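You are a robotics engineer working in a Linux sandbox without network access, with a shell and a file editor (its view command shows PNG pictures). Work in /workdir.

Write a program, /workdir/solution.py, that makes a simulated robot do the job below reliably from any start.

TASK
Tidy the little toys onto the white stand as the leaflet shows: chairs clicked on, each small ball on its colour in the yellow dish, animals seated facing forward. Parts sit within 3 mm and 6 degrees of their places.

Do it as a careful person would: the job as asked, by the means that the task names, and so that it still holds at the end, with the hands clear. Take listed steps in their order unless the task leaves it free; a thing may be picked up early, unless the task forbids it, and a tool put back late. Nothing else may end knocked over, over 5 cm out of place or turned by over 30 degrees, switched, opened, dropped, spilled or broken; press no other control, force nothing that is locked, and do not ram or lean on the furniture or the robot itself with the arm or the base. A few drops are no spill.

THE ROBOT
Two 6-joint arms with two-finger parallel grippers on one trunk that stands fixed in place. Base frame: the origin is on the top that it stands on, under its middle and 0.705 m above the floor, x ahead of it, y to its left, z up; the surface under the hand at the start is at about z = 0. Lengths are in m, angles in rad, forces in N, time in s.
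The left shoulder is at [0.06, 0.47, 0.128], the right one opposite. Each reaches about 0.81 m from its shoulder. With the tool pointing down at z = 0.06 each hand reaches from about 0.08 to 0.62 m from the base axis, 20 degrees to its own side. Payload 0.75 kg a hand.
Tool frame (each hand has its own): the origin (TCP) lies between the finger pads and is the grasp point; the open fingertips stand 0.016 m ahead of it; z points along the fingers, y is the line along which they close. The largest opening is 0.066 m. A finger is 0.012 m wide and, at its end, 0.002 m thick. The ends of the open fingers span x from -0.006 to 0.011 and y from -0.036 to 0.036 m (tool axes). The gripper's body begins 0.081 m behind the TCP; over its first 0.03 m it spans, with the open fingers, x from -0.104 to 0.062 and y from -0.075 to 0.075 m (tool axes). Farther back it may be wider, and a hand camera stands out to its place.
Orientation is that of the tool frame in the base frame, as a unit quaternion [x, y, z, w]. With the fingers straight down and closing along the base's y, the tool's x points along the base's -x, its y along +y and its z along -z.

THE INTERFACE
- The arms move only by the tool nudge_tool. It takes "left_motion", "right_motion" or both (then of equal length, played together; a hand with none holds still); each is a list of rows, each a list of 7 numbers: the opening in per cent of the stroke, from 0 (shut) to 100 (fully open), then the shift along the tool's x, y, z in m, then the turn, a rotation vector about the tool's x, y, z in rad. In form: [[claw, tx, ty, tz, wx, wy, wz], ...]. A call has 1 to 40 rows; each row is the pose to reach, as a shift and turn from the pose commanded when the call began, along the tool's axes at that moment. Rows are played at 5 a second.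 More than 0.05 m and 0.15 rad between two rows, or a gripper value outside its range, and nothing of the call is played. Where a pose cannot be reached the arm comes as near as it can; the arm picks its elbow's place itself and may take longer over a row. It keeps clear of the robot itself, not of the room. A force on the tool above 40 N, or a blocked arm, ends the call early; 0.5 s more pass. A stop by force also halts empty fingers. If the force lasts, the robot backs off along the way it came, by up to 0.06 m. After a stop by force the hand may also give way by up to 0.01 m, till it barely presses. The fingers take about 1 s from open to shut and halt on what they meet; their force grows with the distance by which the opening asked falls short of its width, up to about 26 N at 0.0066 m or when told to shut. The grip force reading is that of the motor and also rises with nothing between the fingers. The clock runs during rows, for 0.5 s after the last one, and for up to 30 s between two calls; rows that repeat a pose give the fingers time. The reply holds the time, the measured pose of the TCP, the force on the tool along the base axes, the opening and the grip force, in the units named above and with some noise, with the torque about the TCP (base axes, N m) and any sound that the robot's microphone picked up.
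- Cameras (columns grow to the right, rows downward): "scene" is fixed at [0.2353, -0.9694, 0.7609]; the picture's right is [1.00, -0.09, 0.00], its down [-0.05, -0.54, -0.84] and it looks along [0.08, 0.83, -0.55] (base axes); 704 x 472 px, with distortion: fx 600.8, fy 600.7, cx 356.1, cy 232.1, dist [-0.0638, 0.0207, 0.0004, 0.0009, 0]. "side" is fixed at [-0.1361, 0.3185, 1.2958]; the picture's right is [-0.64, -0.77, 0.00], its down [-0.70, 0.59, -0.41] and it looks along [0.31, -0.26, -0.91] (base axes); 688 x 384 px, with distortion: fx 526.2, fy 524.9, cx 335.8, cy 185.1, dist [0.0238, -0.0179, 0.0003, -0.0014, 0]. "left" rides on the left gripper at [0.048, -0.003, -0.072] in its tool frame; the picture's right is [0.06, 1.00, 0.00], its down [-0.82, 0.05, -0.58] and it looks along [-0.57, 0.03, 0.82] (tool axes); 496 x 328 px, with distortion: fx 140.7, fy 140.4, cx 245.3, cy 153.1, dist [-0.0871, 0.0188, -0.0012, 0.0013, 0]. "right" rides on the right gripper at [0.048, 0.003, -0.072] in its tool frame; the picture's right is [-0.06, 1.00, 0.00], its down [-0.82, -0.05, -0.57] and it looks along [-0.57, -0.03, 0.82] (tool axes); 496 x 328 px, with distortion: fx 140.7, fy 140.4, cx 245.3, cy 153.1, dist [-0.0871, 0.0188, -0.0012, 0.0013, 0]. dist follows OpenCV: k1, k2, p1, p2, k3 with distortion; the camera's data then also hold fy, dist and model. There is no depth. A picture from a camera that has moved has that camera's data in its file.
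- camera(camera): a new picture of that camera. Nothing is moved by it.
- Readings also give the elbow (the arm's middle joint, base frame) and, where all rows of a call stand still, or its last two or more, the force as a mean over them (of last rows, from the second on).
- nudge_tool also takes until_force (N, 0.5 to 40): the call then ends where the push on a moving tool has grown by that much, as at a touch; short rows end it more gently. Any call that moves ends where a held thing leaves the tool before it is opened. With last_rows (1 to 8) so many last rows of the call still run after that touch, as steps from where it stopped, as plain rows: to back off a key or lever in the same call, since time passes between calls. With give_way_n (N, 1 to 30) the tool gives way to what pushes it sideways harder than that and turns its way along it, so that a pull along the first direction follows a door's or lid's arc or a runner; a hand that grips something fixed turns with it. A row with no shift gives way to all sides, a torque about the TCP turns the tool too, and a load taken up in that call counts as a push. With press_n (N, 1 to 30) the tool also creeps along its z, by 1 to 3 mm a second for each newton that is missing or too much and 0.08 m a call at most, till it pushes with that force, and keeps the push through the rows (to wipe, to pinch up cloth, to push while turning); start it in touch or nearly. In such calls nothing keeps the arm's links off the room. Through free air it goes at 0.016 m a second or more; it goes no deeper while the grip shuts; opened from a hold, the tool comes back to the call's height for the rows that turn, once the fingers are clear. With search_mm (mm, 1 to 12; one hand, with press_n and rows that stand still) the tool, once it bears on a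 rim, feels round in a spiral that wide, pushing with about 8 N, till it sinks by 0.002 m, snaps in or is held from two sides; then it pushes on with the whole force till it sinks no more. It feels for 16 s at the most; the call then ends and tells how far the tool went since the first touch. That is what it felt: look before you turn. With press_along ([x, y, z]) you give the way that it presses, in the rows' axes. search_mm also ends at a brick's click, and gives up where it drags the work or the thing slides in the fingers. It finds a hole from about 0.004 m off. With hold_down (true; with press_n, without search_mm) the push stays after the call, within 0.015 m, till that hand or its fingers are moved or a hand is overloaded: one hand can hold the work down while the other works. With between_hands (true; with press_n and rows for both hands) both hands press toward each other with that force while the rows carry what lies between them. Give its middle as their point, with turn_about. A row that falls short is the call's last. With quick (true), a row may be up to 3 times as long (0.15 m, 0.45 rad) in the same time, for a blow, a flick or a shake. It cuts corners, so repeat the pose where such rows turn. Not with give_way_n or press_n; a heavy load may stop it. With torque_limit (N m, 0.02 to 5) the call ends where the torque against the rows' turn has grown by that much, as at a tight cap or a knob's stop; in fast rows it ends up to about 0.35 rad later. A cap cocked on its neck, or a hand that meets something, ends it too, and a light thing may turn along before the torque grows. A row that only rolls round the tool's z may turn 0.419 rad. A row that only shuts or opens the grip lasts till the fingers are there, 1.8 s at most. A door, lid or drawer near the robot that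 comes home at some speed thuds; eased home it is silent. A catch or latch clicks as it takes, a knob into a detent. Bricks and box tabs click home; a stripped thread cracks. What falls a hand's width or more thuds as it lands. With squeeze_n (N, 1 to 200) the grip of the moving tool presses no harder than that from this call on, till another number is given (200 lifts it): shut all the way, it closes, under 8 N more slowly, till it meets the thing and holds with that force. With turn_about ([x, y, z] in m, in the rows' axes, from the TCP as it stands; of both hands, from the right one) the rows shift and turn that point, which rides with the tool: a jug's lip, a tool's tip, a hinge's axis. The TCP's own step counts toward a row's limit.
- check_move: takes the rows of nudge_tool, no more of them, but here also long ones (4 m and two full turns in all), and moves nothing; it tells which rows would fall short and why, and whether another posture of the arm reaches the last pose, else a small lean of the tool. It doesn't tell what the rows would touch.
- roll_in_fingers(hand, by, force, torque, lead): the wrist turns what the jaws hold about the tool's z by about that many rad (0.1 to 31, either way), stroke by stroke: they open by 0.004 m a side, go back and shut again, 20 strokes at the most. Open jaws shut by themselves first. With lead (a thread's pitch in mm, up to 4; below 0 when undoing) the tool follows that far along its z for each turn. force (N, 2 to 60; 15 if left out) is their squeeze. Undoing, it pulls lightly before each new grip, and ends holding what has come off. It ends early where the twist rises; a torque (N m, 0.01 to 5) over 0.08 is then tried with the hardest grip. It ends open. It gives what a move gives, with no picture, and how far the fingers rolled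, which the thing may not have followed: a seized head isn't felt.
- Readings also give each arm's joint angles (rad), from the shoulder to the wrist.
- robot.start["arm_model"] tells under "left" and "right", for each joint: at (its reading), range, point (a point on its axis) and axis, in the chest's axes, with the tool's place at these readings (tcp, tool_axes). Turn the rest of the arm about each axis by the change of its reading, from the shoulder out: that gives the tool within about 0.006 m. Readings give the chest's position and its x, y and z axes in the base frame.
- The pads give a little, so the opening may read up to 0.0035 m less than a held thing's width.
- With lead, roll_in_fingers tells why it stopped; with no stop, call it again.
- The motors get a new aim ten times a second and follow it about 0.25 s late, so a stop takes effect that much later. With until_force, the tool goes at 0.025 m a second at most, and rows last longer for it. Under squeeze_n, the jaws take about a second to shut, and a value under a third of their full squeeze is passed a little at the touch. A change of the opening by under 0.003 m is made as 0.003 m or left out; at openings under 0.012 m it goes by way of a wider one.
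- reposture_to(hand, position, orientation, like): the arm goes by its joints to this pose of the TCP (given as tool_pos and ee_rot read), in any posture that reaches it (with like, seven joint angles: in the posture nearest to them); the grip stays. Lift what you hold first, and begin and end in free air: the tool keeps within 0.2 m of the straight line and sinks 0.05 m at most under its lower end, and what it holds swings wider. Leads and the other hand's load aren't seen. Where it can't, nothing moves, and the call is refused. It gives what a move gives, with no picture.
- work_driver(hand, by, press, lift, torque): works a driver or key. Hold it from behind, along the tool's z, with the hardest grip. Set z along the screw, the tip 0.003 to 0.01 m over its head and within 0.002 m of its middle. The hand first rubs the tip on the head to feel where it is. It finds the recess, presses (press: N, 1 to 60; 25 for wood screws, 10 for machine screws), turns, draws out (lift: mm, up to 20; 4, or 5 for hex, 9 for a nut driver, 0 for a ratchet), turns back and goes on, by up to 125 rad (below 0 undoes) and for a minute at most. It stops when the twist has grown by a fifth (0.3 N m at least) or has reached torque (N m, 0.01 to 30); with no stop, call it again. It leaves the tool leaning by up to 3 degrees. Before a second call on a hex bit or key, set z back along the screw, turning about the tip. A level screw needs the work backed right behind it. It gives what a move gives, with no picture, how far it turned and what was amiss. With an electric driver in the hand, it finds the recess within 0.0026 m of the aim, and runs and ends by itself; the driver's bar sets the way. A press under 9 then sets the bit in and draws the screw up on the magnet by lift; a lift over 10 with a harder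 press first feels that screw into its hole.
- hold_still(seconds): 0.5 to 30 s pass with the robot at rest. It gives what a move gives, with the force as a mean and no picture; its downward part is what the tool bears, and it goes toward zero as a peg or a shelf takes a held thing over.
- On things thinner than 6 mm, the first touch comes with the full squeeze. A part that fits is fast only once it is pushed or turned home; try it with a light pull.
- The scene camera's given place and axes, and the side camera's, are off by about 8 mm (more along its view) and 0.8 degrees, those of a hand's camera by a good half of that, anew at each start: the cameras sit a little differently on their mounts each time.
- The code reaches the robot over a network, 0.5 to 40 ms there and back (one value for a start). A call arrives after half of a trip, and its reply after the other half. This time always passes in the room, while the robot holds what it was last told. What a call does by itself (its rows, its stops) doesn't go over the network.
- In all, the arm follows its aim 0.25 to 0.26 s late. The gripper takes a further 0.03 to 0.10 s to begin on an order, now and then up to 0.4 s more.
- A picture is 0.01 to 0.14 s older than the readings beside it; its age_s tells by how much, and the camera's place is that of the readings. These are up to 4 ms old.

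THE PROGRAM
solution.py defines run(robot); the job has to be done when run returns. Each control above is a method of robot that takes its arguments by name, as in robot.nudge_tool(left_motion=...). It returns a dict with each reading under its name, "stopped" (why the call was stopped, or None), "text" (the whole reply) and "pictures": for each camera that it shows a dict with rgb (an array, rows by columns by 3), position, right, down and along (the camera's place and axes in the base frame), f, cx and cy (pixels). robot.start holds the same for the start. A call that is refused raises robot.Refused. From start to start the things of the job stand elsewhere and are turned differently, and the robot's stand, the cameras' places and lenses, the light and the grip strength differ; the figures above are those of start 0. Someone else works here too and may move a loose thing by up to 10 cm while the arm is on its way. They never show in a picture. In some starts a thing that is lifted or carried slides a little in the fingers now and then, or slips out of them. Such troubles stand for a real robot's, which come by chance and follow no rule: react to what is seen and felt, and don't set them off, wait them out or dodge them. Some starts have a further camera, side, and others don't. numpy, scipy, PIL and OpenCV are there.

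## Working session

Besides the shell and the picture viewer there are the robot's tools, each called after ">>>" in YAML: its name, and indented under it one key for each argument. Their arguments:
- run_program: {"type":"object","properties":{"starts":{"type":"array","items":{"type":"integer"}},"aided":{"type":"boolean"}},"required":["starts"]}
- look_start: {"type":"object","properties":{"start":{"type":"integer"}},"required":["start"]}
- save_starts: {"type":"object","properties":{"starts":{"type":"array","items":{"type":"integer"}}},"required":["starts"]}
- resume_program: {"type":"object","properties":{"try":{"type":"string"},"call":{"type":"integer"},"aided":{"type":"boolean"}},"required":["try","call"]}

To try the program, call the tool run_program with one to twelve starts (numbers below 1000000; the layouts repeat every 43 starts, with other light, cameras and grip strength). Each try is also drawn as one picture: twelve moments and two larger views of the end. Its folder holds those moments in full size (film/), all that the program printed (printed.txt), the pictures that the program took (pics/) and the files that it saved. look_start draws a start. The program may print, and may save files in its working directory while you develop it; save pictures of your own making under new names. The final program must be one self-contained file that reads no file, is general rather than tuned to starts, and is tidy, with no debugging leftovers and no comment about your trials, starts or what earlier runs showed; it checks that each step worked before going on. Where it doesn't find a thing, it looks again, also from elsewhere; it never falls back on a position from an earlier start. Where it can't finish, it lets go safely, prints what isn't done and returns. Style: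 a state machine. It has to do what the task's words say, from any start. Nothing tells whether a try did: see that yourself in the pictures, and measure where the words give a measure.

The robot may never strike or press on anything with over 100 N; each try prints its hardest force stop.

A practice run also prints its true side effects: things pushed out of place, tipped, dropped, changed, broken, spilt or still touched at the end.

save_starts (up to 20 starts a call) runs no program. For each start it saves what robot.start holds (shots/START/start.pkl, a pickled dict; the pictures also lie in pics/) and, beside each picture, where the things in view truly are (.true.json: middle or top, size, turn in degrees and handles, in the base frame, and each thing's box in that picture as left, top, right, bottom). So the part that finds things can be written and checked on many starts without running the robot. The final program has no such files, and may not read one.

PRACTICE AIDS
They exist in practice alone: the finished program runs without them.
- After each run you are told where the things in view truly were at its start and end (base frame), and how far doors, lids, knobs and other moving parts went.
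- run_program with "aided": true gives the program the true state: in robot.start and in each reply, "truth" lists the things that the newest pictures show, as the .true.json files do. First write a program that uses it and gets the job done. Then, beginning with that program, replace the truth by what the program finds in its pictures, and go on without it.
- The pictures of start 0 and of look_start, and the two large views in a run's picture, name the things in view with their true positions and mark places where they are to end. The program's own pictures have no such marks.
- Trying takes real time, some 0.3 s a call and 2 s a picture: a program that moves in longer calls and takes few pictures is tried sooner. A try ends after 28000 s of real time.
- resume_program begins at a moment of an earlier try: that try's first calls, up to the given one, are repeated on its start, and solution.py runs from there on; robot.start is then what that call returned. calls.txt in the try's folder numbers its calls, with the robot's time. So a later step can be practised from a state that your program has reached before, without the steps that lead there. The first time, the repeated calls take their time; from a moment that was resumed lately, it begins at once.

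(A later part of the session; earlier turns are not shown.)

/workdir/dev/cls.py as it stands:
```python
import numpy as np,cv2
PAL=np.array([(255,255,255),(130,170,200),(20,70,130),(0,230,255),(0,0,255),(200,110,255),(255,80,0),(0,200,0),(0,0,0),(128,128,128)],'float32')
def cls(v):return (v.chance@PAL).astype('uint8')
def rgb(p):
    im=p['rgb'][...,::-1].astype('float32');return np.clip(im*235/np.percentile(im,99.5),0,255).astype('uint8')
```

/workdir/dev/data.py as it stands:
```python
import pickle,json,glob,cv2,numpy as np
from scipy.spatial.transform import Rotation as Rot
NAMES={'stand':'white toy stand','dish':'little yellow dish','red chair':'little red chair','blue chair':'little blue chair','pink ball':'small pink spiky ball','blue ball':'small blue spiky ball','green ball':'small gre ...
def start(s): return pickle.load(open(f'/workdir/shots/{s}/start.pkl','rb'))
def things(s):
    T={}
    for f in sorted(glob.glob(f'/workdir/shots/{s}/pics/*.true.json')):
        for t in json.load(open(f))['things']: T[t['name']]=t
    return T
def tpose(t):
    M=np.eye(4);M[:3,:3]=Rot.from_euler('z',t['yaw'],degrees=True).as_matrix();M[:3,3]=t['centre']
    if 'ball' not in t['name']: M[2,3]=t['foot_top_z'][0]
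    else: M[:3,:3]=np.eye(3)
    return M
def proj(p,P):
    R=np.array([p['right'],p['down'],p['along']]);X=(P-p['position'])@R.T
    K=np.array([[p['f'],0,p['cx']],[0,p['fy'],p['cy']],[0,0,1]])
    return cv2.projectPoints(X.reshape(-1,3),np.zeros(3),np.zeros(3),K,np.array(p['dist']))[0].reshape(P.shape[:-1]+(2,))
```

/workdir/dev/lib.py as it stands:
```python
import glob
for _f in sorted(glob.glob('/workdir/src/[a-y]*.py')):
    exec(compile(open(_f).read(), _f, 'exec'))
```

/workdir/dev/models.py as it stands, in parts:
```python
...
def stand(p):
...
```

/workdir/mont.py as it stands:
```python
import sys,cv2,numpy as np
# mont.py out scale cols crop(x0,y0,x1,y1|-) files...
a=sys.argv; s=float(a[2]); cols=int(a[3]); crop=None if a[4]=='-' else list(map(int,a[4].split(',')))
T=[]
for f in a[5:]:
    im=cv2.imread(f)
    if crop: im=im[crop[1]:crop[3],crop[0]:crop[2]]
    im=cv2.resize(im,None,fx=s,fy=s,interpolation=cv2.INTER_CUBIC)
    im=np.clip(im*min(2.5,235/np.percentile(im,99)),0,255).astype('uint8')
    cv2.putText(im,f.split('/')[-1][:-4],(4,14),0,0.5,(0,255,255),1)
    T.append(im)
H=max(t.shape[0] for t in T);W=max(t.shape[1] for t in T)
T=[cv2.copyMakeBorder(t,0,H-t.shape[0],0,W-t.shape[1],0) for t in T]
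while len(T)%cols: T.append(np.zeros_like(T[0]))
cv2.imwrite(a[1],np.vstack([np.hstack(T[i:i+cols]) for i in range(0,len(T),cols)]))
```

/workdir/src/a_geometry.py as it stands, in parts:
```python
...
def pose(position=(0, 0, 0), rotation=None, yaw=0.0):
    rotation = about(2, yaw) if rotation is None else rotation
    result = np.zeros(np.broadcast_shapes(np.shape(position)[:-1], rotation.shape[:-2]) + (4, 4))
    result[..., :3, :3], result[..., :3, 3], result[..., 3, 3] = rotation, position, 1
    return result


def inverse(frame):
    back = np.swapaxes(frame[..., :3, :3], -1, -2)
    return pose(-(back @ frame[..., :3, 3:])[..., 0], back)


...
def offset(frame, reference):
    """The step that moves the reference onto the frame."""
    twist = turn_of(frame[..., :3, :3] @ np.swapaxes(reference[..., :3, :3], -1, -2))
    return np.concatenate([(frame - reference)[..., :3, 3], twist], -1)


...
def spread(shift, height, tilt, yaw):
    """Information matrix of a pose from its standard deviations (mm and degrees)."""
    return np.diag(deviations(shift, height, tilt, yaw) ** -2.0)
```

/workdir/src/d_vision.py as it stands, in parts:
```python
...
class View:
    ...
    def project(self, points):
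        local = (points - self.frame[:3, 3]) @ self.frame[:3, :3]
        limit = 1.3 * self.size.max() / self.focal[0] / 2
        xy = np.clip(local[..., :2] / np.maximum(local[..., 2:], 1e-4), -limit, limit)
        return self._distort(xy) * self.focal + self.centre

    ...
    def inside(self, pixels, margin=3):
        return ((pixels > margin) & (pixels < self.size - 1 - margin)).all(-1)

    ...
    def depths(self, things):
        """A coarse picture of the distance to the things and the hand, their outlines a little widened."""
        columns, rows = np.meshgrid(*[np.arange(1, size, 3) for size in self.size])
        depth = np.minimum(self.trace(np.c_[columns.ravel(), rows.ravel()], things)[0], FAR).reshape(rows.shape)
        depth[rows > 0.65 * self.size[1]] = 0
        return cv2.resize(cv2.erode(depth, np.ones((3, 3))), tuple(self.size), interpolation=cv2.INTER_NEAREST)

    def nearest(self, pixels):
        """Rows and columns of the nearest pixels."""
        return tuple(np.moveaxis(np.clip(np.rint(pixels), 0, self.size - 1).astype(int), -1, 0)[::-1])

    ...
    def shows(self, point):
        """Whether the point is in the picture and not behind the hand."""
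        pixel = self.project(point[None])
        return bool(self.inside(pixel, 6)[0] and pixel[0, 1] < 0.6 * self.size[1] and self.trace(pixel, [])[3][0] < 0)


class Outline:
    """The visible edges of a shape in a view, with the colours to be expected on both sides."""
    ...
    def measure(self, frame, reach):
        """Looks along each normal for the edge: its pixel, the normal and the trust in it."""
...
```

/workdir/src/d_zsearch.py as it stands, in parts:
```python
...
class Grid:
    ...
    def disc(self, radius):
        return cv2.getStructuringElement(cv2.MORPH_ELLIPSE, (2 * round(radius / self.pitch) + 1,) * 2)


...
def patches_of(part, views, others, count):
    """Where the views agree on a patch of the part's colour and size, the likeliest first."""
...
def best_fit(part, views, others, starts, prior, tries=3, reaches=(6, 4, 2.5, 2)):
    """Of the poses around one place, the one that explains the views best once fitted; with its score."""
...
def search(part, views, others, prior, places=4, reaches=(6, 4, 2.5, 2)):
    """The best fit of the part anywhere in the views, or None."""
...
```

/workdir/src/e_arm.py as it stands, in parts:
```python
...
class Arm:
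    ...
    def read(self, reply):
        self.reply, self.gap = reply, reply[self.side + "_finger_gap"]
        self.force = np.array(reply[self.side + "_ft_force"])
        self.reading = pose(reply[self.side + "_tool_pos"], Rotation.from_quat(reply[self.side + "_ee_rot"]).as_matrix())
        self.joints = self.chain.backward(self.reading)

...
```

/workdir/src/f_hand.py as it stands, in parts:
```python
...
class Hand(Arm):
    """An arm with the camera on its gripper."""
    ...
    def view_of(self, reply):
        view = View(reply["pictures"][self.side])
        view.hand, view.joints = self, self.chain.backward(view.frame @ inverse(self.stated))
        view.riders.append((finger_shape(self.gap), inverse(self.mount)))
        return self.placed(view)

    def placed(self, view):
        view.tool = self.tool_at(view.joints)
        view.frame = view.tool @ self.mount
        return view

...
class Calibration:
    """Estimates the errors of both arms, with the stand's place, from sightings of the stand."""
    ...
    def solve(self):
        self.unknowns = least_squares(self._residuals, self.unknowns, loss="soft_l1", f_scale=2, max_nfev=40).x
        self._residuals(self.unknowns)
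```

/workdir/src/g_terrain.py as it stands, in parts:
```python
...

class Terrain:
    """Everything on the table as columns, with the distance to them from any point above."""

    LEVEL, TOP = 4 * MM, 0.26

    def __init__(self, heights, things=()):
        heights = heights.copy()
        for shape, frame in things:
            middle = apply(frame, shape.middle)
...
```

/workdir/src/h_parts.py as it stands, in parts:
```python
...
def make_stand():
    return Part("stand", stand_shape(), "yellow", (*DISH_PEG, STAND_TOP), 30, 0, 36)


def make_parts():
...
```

>>> run_program:
  starts: [8,32]
  aided: true

```text
start 8: the program ran to its end; ended at 133 s after 48 calls; force stops 0; side effects: none; picture: runs/012_start8/film.png
truly, at the start (base frame, m): white toy stand middle [0.378, 0.067, 0.022], turned 87.0 degrees; little yellow dish middle [0.28, 0.375, 0.017], turned -65.0 degrees; small pink spiky ball middle [0.269, -0.163, 0.029], turned -48.0 degrees; small blue spiky ball middle [0.472, -0.21, 0.029], turned 87.0 degrees; small green spiky ball middle [0.398, -0.123, 0.029], turned 132.0 degrees; little brown bear middle [0.405, -0.203, 0.042], turned -75.0 degrees; little white rabbit middle [0.21, -0.001, 0.047], turned 88.0 degrees; little red chair middle [0.193, 0.139, 0.023], turned -8.0 degrees; little blue chair middle [0.236, 0.245, 0.028], turned -110.0 degrees; tray of little toys middle [0.35, -0.172, 0.007], turned -90.0 degrees; green stacking ring middle [0.365, -0.315, 0.009], turned -90.0 degrees; yellow stacking ring middle [0.5, -0.325, 0.061], turned -90.0 degrees; blue stacking ring middle [0.285, -0.37, 0.009], turned -90.0 degrees; orange stacking ring middle [0.5, -0.325, 0.043], turned -90.0 degrees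; tray of little chairs middle [0.28, 0.325, 0.007], turned -90.0 degrees; red stacking ring middle [0.5, -0.325, 0.025], turned -90.0 degrees
truly, at the end (base frame, m): white toy stand middle [0.378, 0.067, 0.022], turned 87.0 degrees; little yellow dish middle [0.28, 0.375, 0.017], turned -65.0 degrees; small pink spiky ball middle [0.269, -0.163, 0.029], turned -48.0 degrees; small blue spiky ball middle [0.472, -0.21, 0.029], turned 87.0 degrees; small green spiky ball middle [0.398, -0.123, 0.029], turned 132.0 degrees; little brown bear middle [0.405, -0.203, 0.042], turned -75.0 degrees; little white rabbit middle [0.21, -0.001, 0.047], turned 88.0 degrees; little red chair middle [0.193, 0.139, 0.023], turned -8.0 degrees; little blue chair middle [0.236, 0.245, 0.028], turned -110.0 degrees; blue stacking ring middle [0.285, -0.37, 0.009], turned -90.0 degrees; blue cylinder block middle [0.308, -0.493, 0.019], turned -73.0 degrees; red cube block middle [0.33, -0.44, 0.016], turned -90.0 degrees; tray of little chairs middle [0.28, 0.325, 0.007], turned -90.0 degrees; yellow triangle block middle [0.335, -0.543, 0.019], turned -56.0 degrees; green stacking ring middle [0.365, -0.315, 0.009], turned -90.0 degrees; shape sorter lid middle [0.463, -0.515, 0.089], turned to -0.0 degrees (shut 0.0, open 115.0)
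truly, parts that move: shape sorter lid turns from 0 (shut) to 115 (open) degrees: -0 at the start, -0 to -0 on the way, -0 at the end; left birch drawer slides from 0 (shut) to 304 (open) mm: 0 at the start, 0 to 0 on the way, 0 at the end

start 32: the program ran to its end; ended at 130 s after 47 calls; force stops 0; side effects: none; picture: runs/012_start32/film.png
truly, at the start (base frame, m): white toy stand middle [0.363, 0.049, 0.022], turned 85.0 degrees; little yellow dish middle [0.261, 0.348, 0.017], turned -60.0 degrees; small pink spiky ball middle [0.332, -0.223, 0.029], turned 18.0 degrees; small blue spiky ball middle [0.257, -0.221, 0.029], turned -97.0 degrees; small green spiky ball middle [0.322, -0.13, 0.029], turned 132.0 degrees; little brown bear middle [0.472, -0.217, 0.042], turned 73.0 degrees; little white rabbit middle [0.404, -0.139, 0.052], turned 26.0 degrees; little red chair middle [0.315, 0.222, 0.028], turned -73.0 degrees; little blue chair middle [0.155, 0.165, 0.023], turned -52.0 degrees; tray of little toys middle [0.35, -0.172, 0.007], turned -90.0 degrees; green stacking ring middle [0.365, -0.315, 0.009], turned -90.0 degrees; tray of little chairs middle [0.265, 0.298, 0.007], turned -85.0 degrees; yellow stacking ring middle [0.5, -0.325, 0.061], turned -90.0 degrees; blue stacking ring middle [0.285, -0.37, 0.009], turned -90.0 degrees; orange stacking ring middle [0.5, -0.325, 0.043], turned -90.0 degrees; red stacking ring middle [0.5, -0.325, 0.025], turned -90.0 degrees
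truly, at the end (base frame, m): white toy stand middle [0.363, 0.049, 0.022], turned 85.0 degrees; little yellow dish middle [0.261, 0.348, 0.017], turned -60.0 degrees; small pink spiky ball middle [0.332, -0.223, 0.029], turned 18.0 degrees; small blue spiky ball middle [0.257, -0.221, 0.029], turned -97.0 degrees; small green spiky ball middle [0.322, -0.13, 0.029], turned 132.0 degrees; little brown bear middle [0.472, -0.217, 0.042], turned 73.0 degrees; little white rabbit middle [0.404, -0.139, 0.052], turned 26.0 degrees; little red chair middle [0.315, 0.222, 0.028], turned -73.0 degrees; little blue chair middle [0.155, 0.165, 0.023], turned -52.0 degrees; blue cylinder block middle [0.308, -0.493, 0.019], turned -73.0 degrees; blue stacking ring middle [0.285, -0.37, 0.009], turned -90.0 degrees; red cube block middle [0.33, -0.44, 0.016], turned -90.0 degrees; tray of little chairs middle [0.265, 0.298, 0.007], turned -85.0 degrees; yellow triangle block middle [0.335, -0.543, 0.019], turned -56.0 degrees; green hexagon block middle [0.308, -0.599, 0.019], turned -39.0 degrees; green stacking ring middle [0.365, -0.315, 0.009], turned -90.0 degrees
truly, parts that move: shape sorter lid turns from 0 (shut) to 115 (open) degrees: -0 at the start, -0 to -0 on the way, -0 at the end; left birch drawer slides from 0 (shut) to 304 (open) mm: 0 at the start, 0 to 0 on the way, 0 at the end
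```

```bash
cd /workdir; cat runs/012_start8/notes.txt runs/012_start32/notes.txt; ls runs/012_start8/pics | wc -l; python mont.py v/a.png 0.8 5 0,0,496,200 runs/012_start32/pics/*_{left,right}.png
```

```text
left score 0.60 sup 0.97 n 283 
right score 0.79 sup 0.92 n 295 [-29.4  10.7  -1.8   0.1  -2.   -0.3]
left score 0.64 sup 0.97 n 363 [-1.6 -2.1  0.6 -0.   0.2 -0. ]
left score 0.86 sup 0.98 n 311 [2.3 1.8 1.5 0.2 1.  0.6]
left score 0.68 sup 0.96 n 352 [ 0.6 -1.   1.4 -0.2  0.2  0. ]
left score 0.69 sup 0.95 n 346 [-0.6  0.1  0.1  0.   0.3 -0. ]
left score 0.57 sup 0.96 n 371 [ 0.5  0.5 -0.5 -0.  -0.3 -0.1]
right score 0.57 sup 0.93 n 310 [-0.3  1.  -1.3 -0.   0.2 -0.1]
right score 0.67 sup 0.92 n 260 [-1.9  1.5  1.  -0.1 -0.1 -0.1]
right score 0.52 sup 0.88 n 302 [ 0.5 -1.4  0.2 -0.1  0.1 -0.1]
right score 0.58 sup 0.90 n 316 [ 0.3 -0.1 -0.  -0.1  0.2  0. ]
right score 0.61 sup 0.90 n 293 [-0.3  0.1  1.3  0.3  0.2  0.1]
misses [1.5 1.3 1.3 2.3 1.8 1.9 2.3 1.7 3.  2.  1.6 3.7]
[[ 0.2 -0.1  0.  -0.9 -0.4  1.7 -0.3  0.9  0.   1.1 -1.3  0.9 -1.3  0.6 -0.8  0.4  0.9  0. ]
 [-1.1 -0.4  0.3  0.3  0.2  1.3  0.3 -0.9  0.2  0.4  0.3 -0.9  0.   1.  -1.8  0.1  0.6  0. ]] [375.7  63.1  85.9] 98.7292730808258
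left score 0.61 sup 0.98 n 429 
right score 0.08 sup 0.33 n 29 [-80.4 117.6   4.2   0.1  -6.3 100.9]
left score 0.58 sup 0.97 n 373 [ 2.8  2.4  0.4  0.5  0.1 -0. ]
left score 0.86 sup 0.98 n 413 [-0.7  0.6  0.1  0.1  0.2 -0. ]
left score 0.22 sup 0.34 n 34 [ 253.8 -164.2   15.2   -1.9   -5.2  -89.1]
left score 0.75 sup 0.98 n 430 [-0.3 -0.5  0.1 -0.1  0.3  0.1]
left score 0.55 sup 0.95 n 310 [-1.8 -1.2 -0.9 -0.2  0.  -0.2]
right score 0.56 sup 0.97 n 353 [ -7.7 -17.6 -14.9  -3.5  -2.3   0.4]
right score 0.62 sup 0.95 n 350 [ 3.  -1.4  1.2  0.2 -0.1 -0. ]
right score 0.63 sup 0.96 n 317 [-2.3 -1.2  1.4 -0.5  0.1  0.3]
right score 0.82 sup 0.97 n 410 [ 0.1 -1.3  0.2 -0.  -0.2 -0.1]
right score 0.72 sup 0.96 n 323 [-0.5 -0.4  0.9 -0.1  0.2 -0. ]
misses [1.3 2.  1.3 2.3 2.3 3.1 3.1 1.8 2.4 2.4]
[[-1.4  0.9 -0.5  0.8 -0.2 -0.3 -0.9  0.2  0.   1.8 -1.1  0.1 -1.   0.9 -0.5 -0.2 -0.7 -0. ]
 [-1.5 -0.2 -0.5  0.7 -0.3 -0.1  0.9 -0.2  0.4  0.7  0.8 -0.1 -0.6  1.  -2.1  0.1  0.8 -0. ]] [368.9  55.2  85. ] 96.51968693733215
46
```

View /workdir/v/a.png

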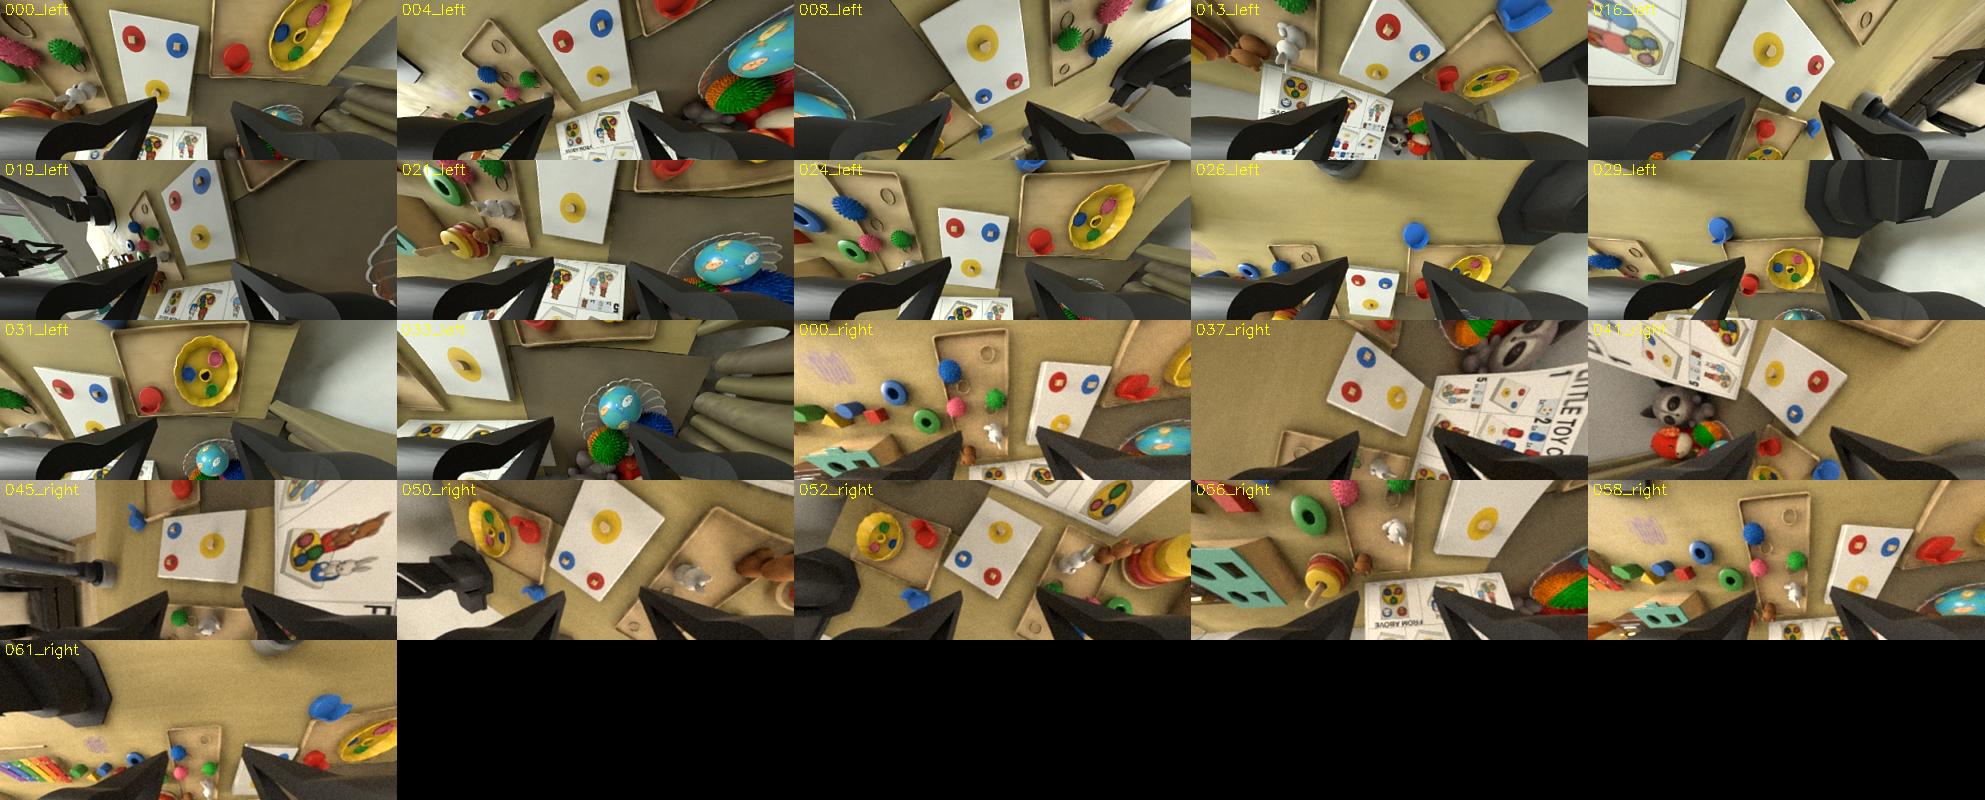

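```bash
cd /workdir; cat > dev/off.py <<'E'
import sys,time,pickle;sys.path.insert(0,'/workdir/dev')
from lib import *
import data
from cls import *
np.set_printoptions(precision=1,suppress=True,linewidth=190)
U=np.array([MM,MM,MM,DEG,DEG,DEG])
class Rb:pass
def load(run):
    D=pickle.load(open('/workdir/runs/'+run+'/log.pkl','rb'));r=Rb();r.start=D['start'];r.log=D['log'];return r
def draw(view,items,sc=3,crop=True):
    im=cv2.resize(rgb(view.pic),None,fx=sc,fy=sc,interpolation=cv2.INTER_CUBIC);allp=[]
    for k,(sh,fr) in enumerate(items):
        o=Outline(view,sh,fr,items[:k]+items[k+1:])
        if len(o.points)<3:continue
        px,_=o.place(fr);m,_,t=o.measure(fr,2)
        if k==0:allp=px
        for a,b,w in zip(px,m,t):
            cv2.circle(im,tuple(np.rint(((a+.5)*sc-.5)*4).astype(int)),3,(0,255,0) if w>0 and norm(a-b)<.7 else (255,0,255),-1,cv2.LINE_AA,2)
    if crop and len(allp):
        c=(allp.min(0)+allp.max(0))/2*sc;h=int(np.ptp(allp,axis=0).max()*sc/2*1.25)+6
        im=cv2.getRectSubPix(im,(2*h,2*h),(float(c[0]),float(c[1])))
    return im
def sheet(ims,path,cols,size=None):
    ims=[cv2.resize(i,size,interpolation=cv2.INTER_AREA if i.shape[0]>size[1] else cv2.INTER_CUBIC) if size else i for i in ims]
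    while len(ims)%cols:ims.append(ims[0]*0)
    cv2.imwrite(path,np.vstack([np.hstack(ims[i:i+cols]) for i in range(0,len(ims),cols)]))
def survey(run,n=99):
    r=load(run);H={s:Hand(r,s) for s in('left','right')};cal=Calibration(list(H.values()));stand=make_stand();V=[];T={}
    for rep in [r.start]+[e[2] for e in r.log if e[0]=='camera'][:n]:
        T.update({t['name']:t for t in rep.get('truth',[])})
        for s in H:
            if s in rep['pictures']:
                v=H[s].view_of(rep);v.pic=rep['pictures'][s];V.append(v)
                f=None
                if cal.stand is not None and cal.sightings[H[s]]:f=Fit([v],stand.shape,cal.stand,spread(20,15,6,10),(),(12,8,5,3,2))
                if f is None or f.support<.8:f=search(stand,[v],[],spread(20,15,6,10),3,(12,8,5,3,2))
                if f and f.support>.8 and f.count>120:cal.add(v,f);cal.solve()
    for v in V:v.hand.placed(v)
    stand.frame=cal.stand
    return r,H,cal,stand,V,T
E
cat > t.py <<'E'
import sys;sys.path.insert(0,'dev')
from off import *
for run in sys.argv[1:]:
    t=time.time();r,H,cal,stand,V,T=survey(run);G=cal.stand@inverse(data.tpose(T[data.NAMES['stand']]));print(run,norm(cal.misses,axis=1),time.time()-t)
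    known=[(stand.shape,stand.frame)];ims=[]
    P=make_parts()
    for p in [P[i] for i in(2,0,1,3,4,5,6,7)]:
        t=time.time();tr=G@data.tpose(T[data.NAMES[p.name]]);o=[]
        best=None
        for place in patches_of(p,V,known,4):
            near=sorted([v for v in V if v.shows(place)],key=lambda v:norm(v.frame[:3,3]-place))[:4]
            if not near:continue
            f=best_fit(p,near,known,pose(place,yaw=p.yaws)@pose(-p.patch),spread(10,3,.5,15));f.near=near
            o.append('%.2f/%.2f@%d'%(f.score,f.support,norm((f.frame-tr)[:2,3])*1e3))
            if best is None or f.score>best.score:best=f
        print('  ',p.name,offset(best.frame,tr)/U,*o,'%.1fs'%(time.time()-t));ims+=[draw(v,[(p.shape,best.frame)]+known,4) for v in best.near[:2]];known.append((p.shape,best.frame))
sheet(ims,'v/a.png',8,(200,200))
E
python t.py 012_start8 012_start32
```

```text
012_start8 [1.4 2.6 1.8 2.5 2.5 3.6 3.5 2.4 2.3 3.6 7.4 1.8 1.8 2.7 3.4 1.4 4.5 5.1 3. ] 6.305899620056152
   dish [-2.4 -0.1  1.3  0.6 -0.1  0.5] 0.78/0.92@2 0.14/0.24@791 0.08/0.24@665 1.5s
   blue chair [-1.2 -0.6  0.8  0.2 -0.2  0.2] 0.87/0.89@1 0.37/0.32@525 0.47/0.49@618 0.33/0.39@496 1.1s
   red chair [-0.9 -0.6  0.4  0.1  0.3  1.2] 0.85/0.84@1 0.23/0.35@598 0.19/0.46@514 0.14/0.39@593 1.2s
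   blue ball [ 3.4 -1.9 -1.8  0.   0.   0.1] 0.78/0.81@3 0.43/0.33@237 0.38/0.41@321 0.30/0.48@820 0.4s
   pink ball [ 2.  -2.2 -2.  -0.  -0.  -3.2] 0.81/0.82@2 0.09/0.39@814 0.05/0.32@294 0.04/0.27@910 0.4s
   green ball [ 2.3 -0.6 -1.  -0.  -0.   9. ] 0.80/0.82@2 0.39/0.36@181 0.32/0.38@478 0.09/0.38@577 0.5s
   rabbit [ 0.2 -1.1  1.   0.1 -0.3 -0.2] 0.72/0.84@1 0.17/0.17@467 0.20/0.26@433 0.14/0.13@454 1.1s
   bear [ 3.8 -1.6 -0.5 -0.1 -0.3 -0.7] 0.58/0.72@4 0.14/0.29@125 0.20/0.33@450 0.16/0.29@142 1.2s
012_start32 [2.  3.  1.9 2.5 3.1 2.9 3.6 2.1 3.5 2.3 4.5 2.2 4.9 3.2 2.9 2.3 3.6 1.4] 5.74665641784668
   dish [-3.6 -0.1  1.7  0.5 -0.1  0.2] 0.78/0.89@3 0.15/0.27@776 0.10/0.24@626 0.09/0.31@918 2.0s
   blue chair [-0.4 -1.1 -0.8 -0.  -0.   1.8] 0.88/0.93@1 0.49/0.52@547 0.33/0.30@406 0.30/0.33@498 1.2s
   red chair [-1.7  0.3  1.3  0.3 -0.3  0.5] 0.87/0.92@1 0.25/0.42@662 0.14/0.45@529 0.14/0.38@457 1.3s
   blue ball [ 1.2 -1.7 -1.7 -0.   0.  -1. ] 0.81/0.84@2 0.42/0.31@142 0.37/0.37@273 0.4s
   pink ball [ 2.5 -1.6 -2.2  0.  -0.   0.7] 0.80/0.83@3 0.13/0.46@221 0.35/0.42@883 0.12/0.42@822 0.4s
   green ball [ 0.5 -0.9 -0.9  0.   0.   1.1] 0.81/0.86@1 0.42/0.39@178 0.28/0.45@467 0.15/0.45@620 0.5s
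   rabbit [ 1.3 -0.   0.5  0.3 -0.4 -0.2] 0.74/0.80@1 0.19/0.33@340 0.20/0.25@174 0.12/0.28@241 1.4s
   bear [ 1.8 -0.1 -1.1  0.   0.1  0.3] 0.57/0.75@1 0.15/0.33@95 0.13/0.30@85 0.14/0.28@217 1.3s
```

View /workdir/v/a.png

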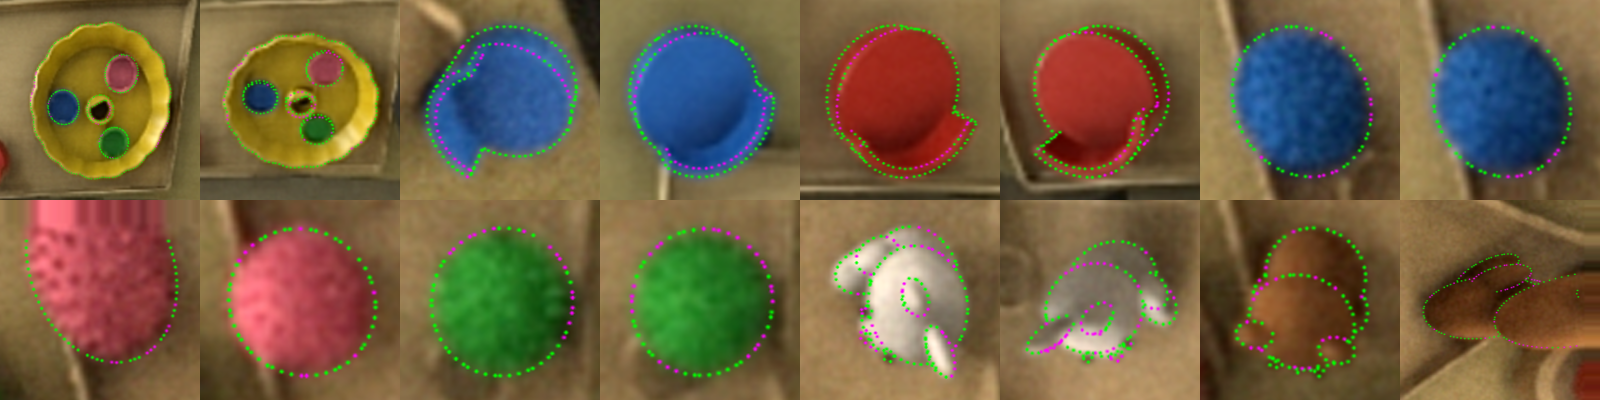

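```bash
cd /workdir; python - <<'E'
s=open('/workdir/src/g_terrain.py').read()
s=s.replace('''class Terrain:''','''def unexplored_ground():
    """Heights to reckon with before the table has been seen; more of them far from the robot."""
    return 0.14 + np.maximum(FINE.xy[..., 0] - 0.45, 0)


def explored_ground(views, things):
    """Heights to reckon with: mounds wherever no view shows the table, and the robot's trunk."""
    points, bare, hidden, strange = FINE.points(8 * MM), False, False, False
    for view in views:
        pixels = view.project(points)
        near = view.inside(pixels) & (norm(points - view.frame[:3, 3], axis=1) < 0.5)
        plain = cv2.blur(view.chance[..., COLOUR["wood"]] + view.chance[..., BLACK], (3, 3))[view.nearest(pixels)] > 0.7
        depth = view.depths(things)[view.nearest(pixels)]
        bare |= near & (depth == FAR) & plain
        strange |= near & (depth == FAR) & ~plain
        hidden |= near & (depth < FAR) & (depth > 0.12)
    taken = (~bare & (strange | ~hidden)).reshape(FINE.shape).astype(np.uint8)
    inward = cv2.distanceTransform(cv2.morphologyEx(taken, cv2.MORPH_OPEN, FINE.disc(8 * MM)), cv2.DIST_L2, 5)
    heights = np.where(inward > 0, np.minimum(15 * MM + 2.5 * inward * FINE.pitch, 0.2), 5 * MM)
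    return np.where(norm(FINE.xy, axis=-1) < 35 * MM, 0.3, heights)


class Terrain:''')
open('/workdir/src/g_terrain.py','w').write(s)
E
cat > t.py <<'E'
import sys;sys.path.insert(0,'dev')
from off import *
ims=[]
for run in sys.argv[1:]:
    t=time.time();r,H,cal,stand,V,T=survey(run);G=cal.stand@inverse(data.tpose(T[data.NAMES['stand']]))
    known=[(stand.shape,stand.frame)]
    P=make_parts()
    for p in [P[i] for i in(2,0,1,3,4,5,6,7)]:
        known.append((p.shape,search(p,V,known,spread(10,3,.5,15)).frame))
    t=time.time();g=explored_ground(V,known);t1=time.time();ter=Terrain(g,known);print(t1-t,time.time()-t1)
    ims.append(cv2.applyColorMap(np.clip(ter.heights*1200,0,255).astype('uint8'),cv2.COLORMAP_TURBO)[::-1,::-1])
    # mosaic
    pts=FINE.points(8*MM);acc=0;w=0
    for v in V:
        px=v.project(pts);k=v.inside(px)*(v.depths([])[v.nearest(px)]==FAR)/norm(pts-v.frame[:3,3],axis=1)**12;acc=acc+k[:,None]*rgb(v.pic)[v.nearest(px)];w=w+k
    ims.append((acc/(w[:,None]+1e-9)).reshape(*FINE.shape,3).astype('uint8')[::-1,::-1])
sheet(ims,'v/a.png',2,(768,504))
E
python t.py 012_start8 012_start32
```

```text
0.5865631103515625 0.15046310424804688
0.6281917095184326 0.13023924827575684
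```

View /workdir/v/a.png

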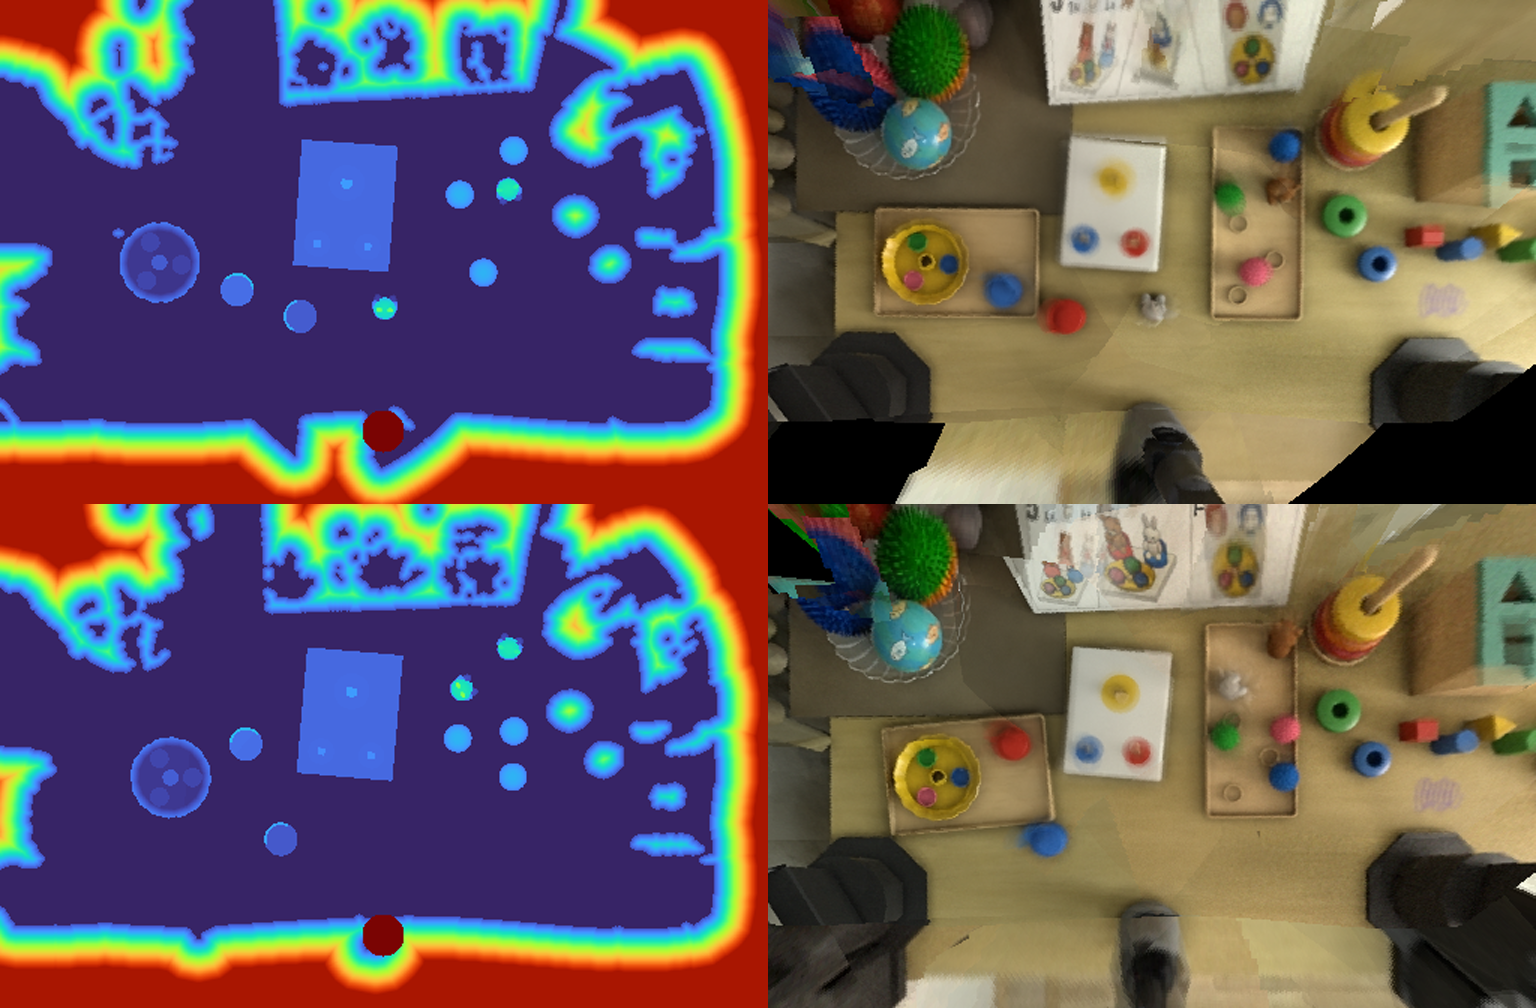

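```bash
cd /workdir; python - <<'E'
s=open('/workdir/src/g_terrain.py').read()
a=s.index('def explored_ground');b=s.index('class Terrain')
s=s[:a]+'''def explored_ground(views, things):
    """Heights to reckon with: mounds wherever the views show neither the table nor the things, and the robot's trunk."""
    points, plain, strange = FINE.points(8 * MM), 0, 0.5
    for view in views:
        pixels, far = view.project(points), norm(points - view.frame[:3, 3], axis=1)
        table = (view.chance[..., COLOUR["wood"]] + view.chance[..., BLACK])[view.nearest(pixels)]
        depth, weight = view.depths(things)[view.nearest(pixels)], view.inside(pixels) / far ** 4
        plain = plain + weight * np.where(depth == FAR, table, 0.1 * (depth > 0.12))
        strange = strange + weight * (depth == FAR) * (1 - table)
    taken = (strange > plain).reshape(FINE.shape).astype(np.uint8)
    taken = cv2.morphologyEx(cv2.morphologyEx(taken, cv2.MORPH_OPEN, FINE.disc(5 * MM)), cv2.MORPH_CLOSE, FINE.disc(12 * MM))
    inward = cv2.distanceTransform(taken, cv2.DIST_L2, 5) * FINE.pitch
    heights = np.where(inward > 0, np.minimum(15 * MM + 2.2 * inward, 0.2), 5 * MM)
    return np.where(norm(FINE.xy, axis=-1) < 45 * MM, 0.3, heights)


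'''+s[b:]
open('/workdir/src/g_terrain.py','w').write(s)
E
sed -i 's/^sheet/pickle.dump(g,open("dev\/ground.pkl","wb"));sheet/; s/(768,504)/(512,336)/' t.py; python t.py 012_start32 012_start8
```

```text
0.6294252872467041 0.14338350296020508
0.6532542705535889 0.15134000778198242
```

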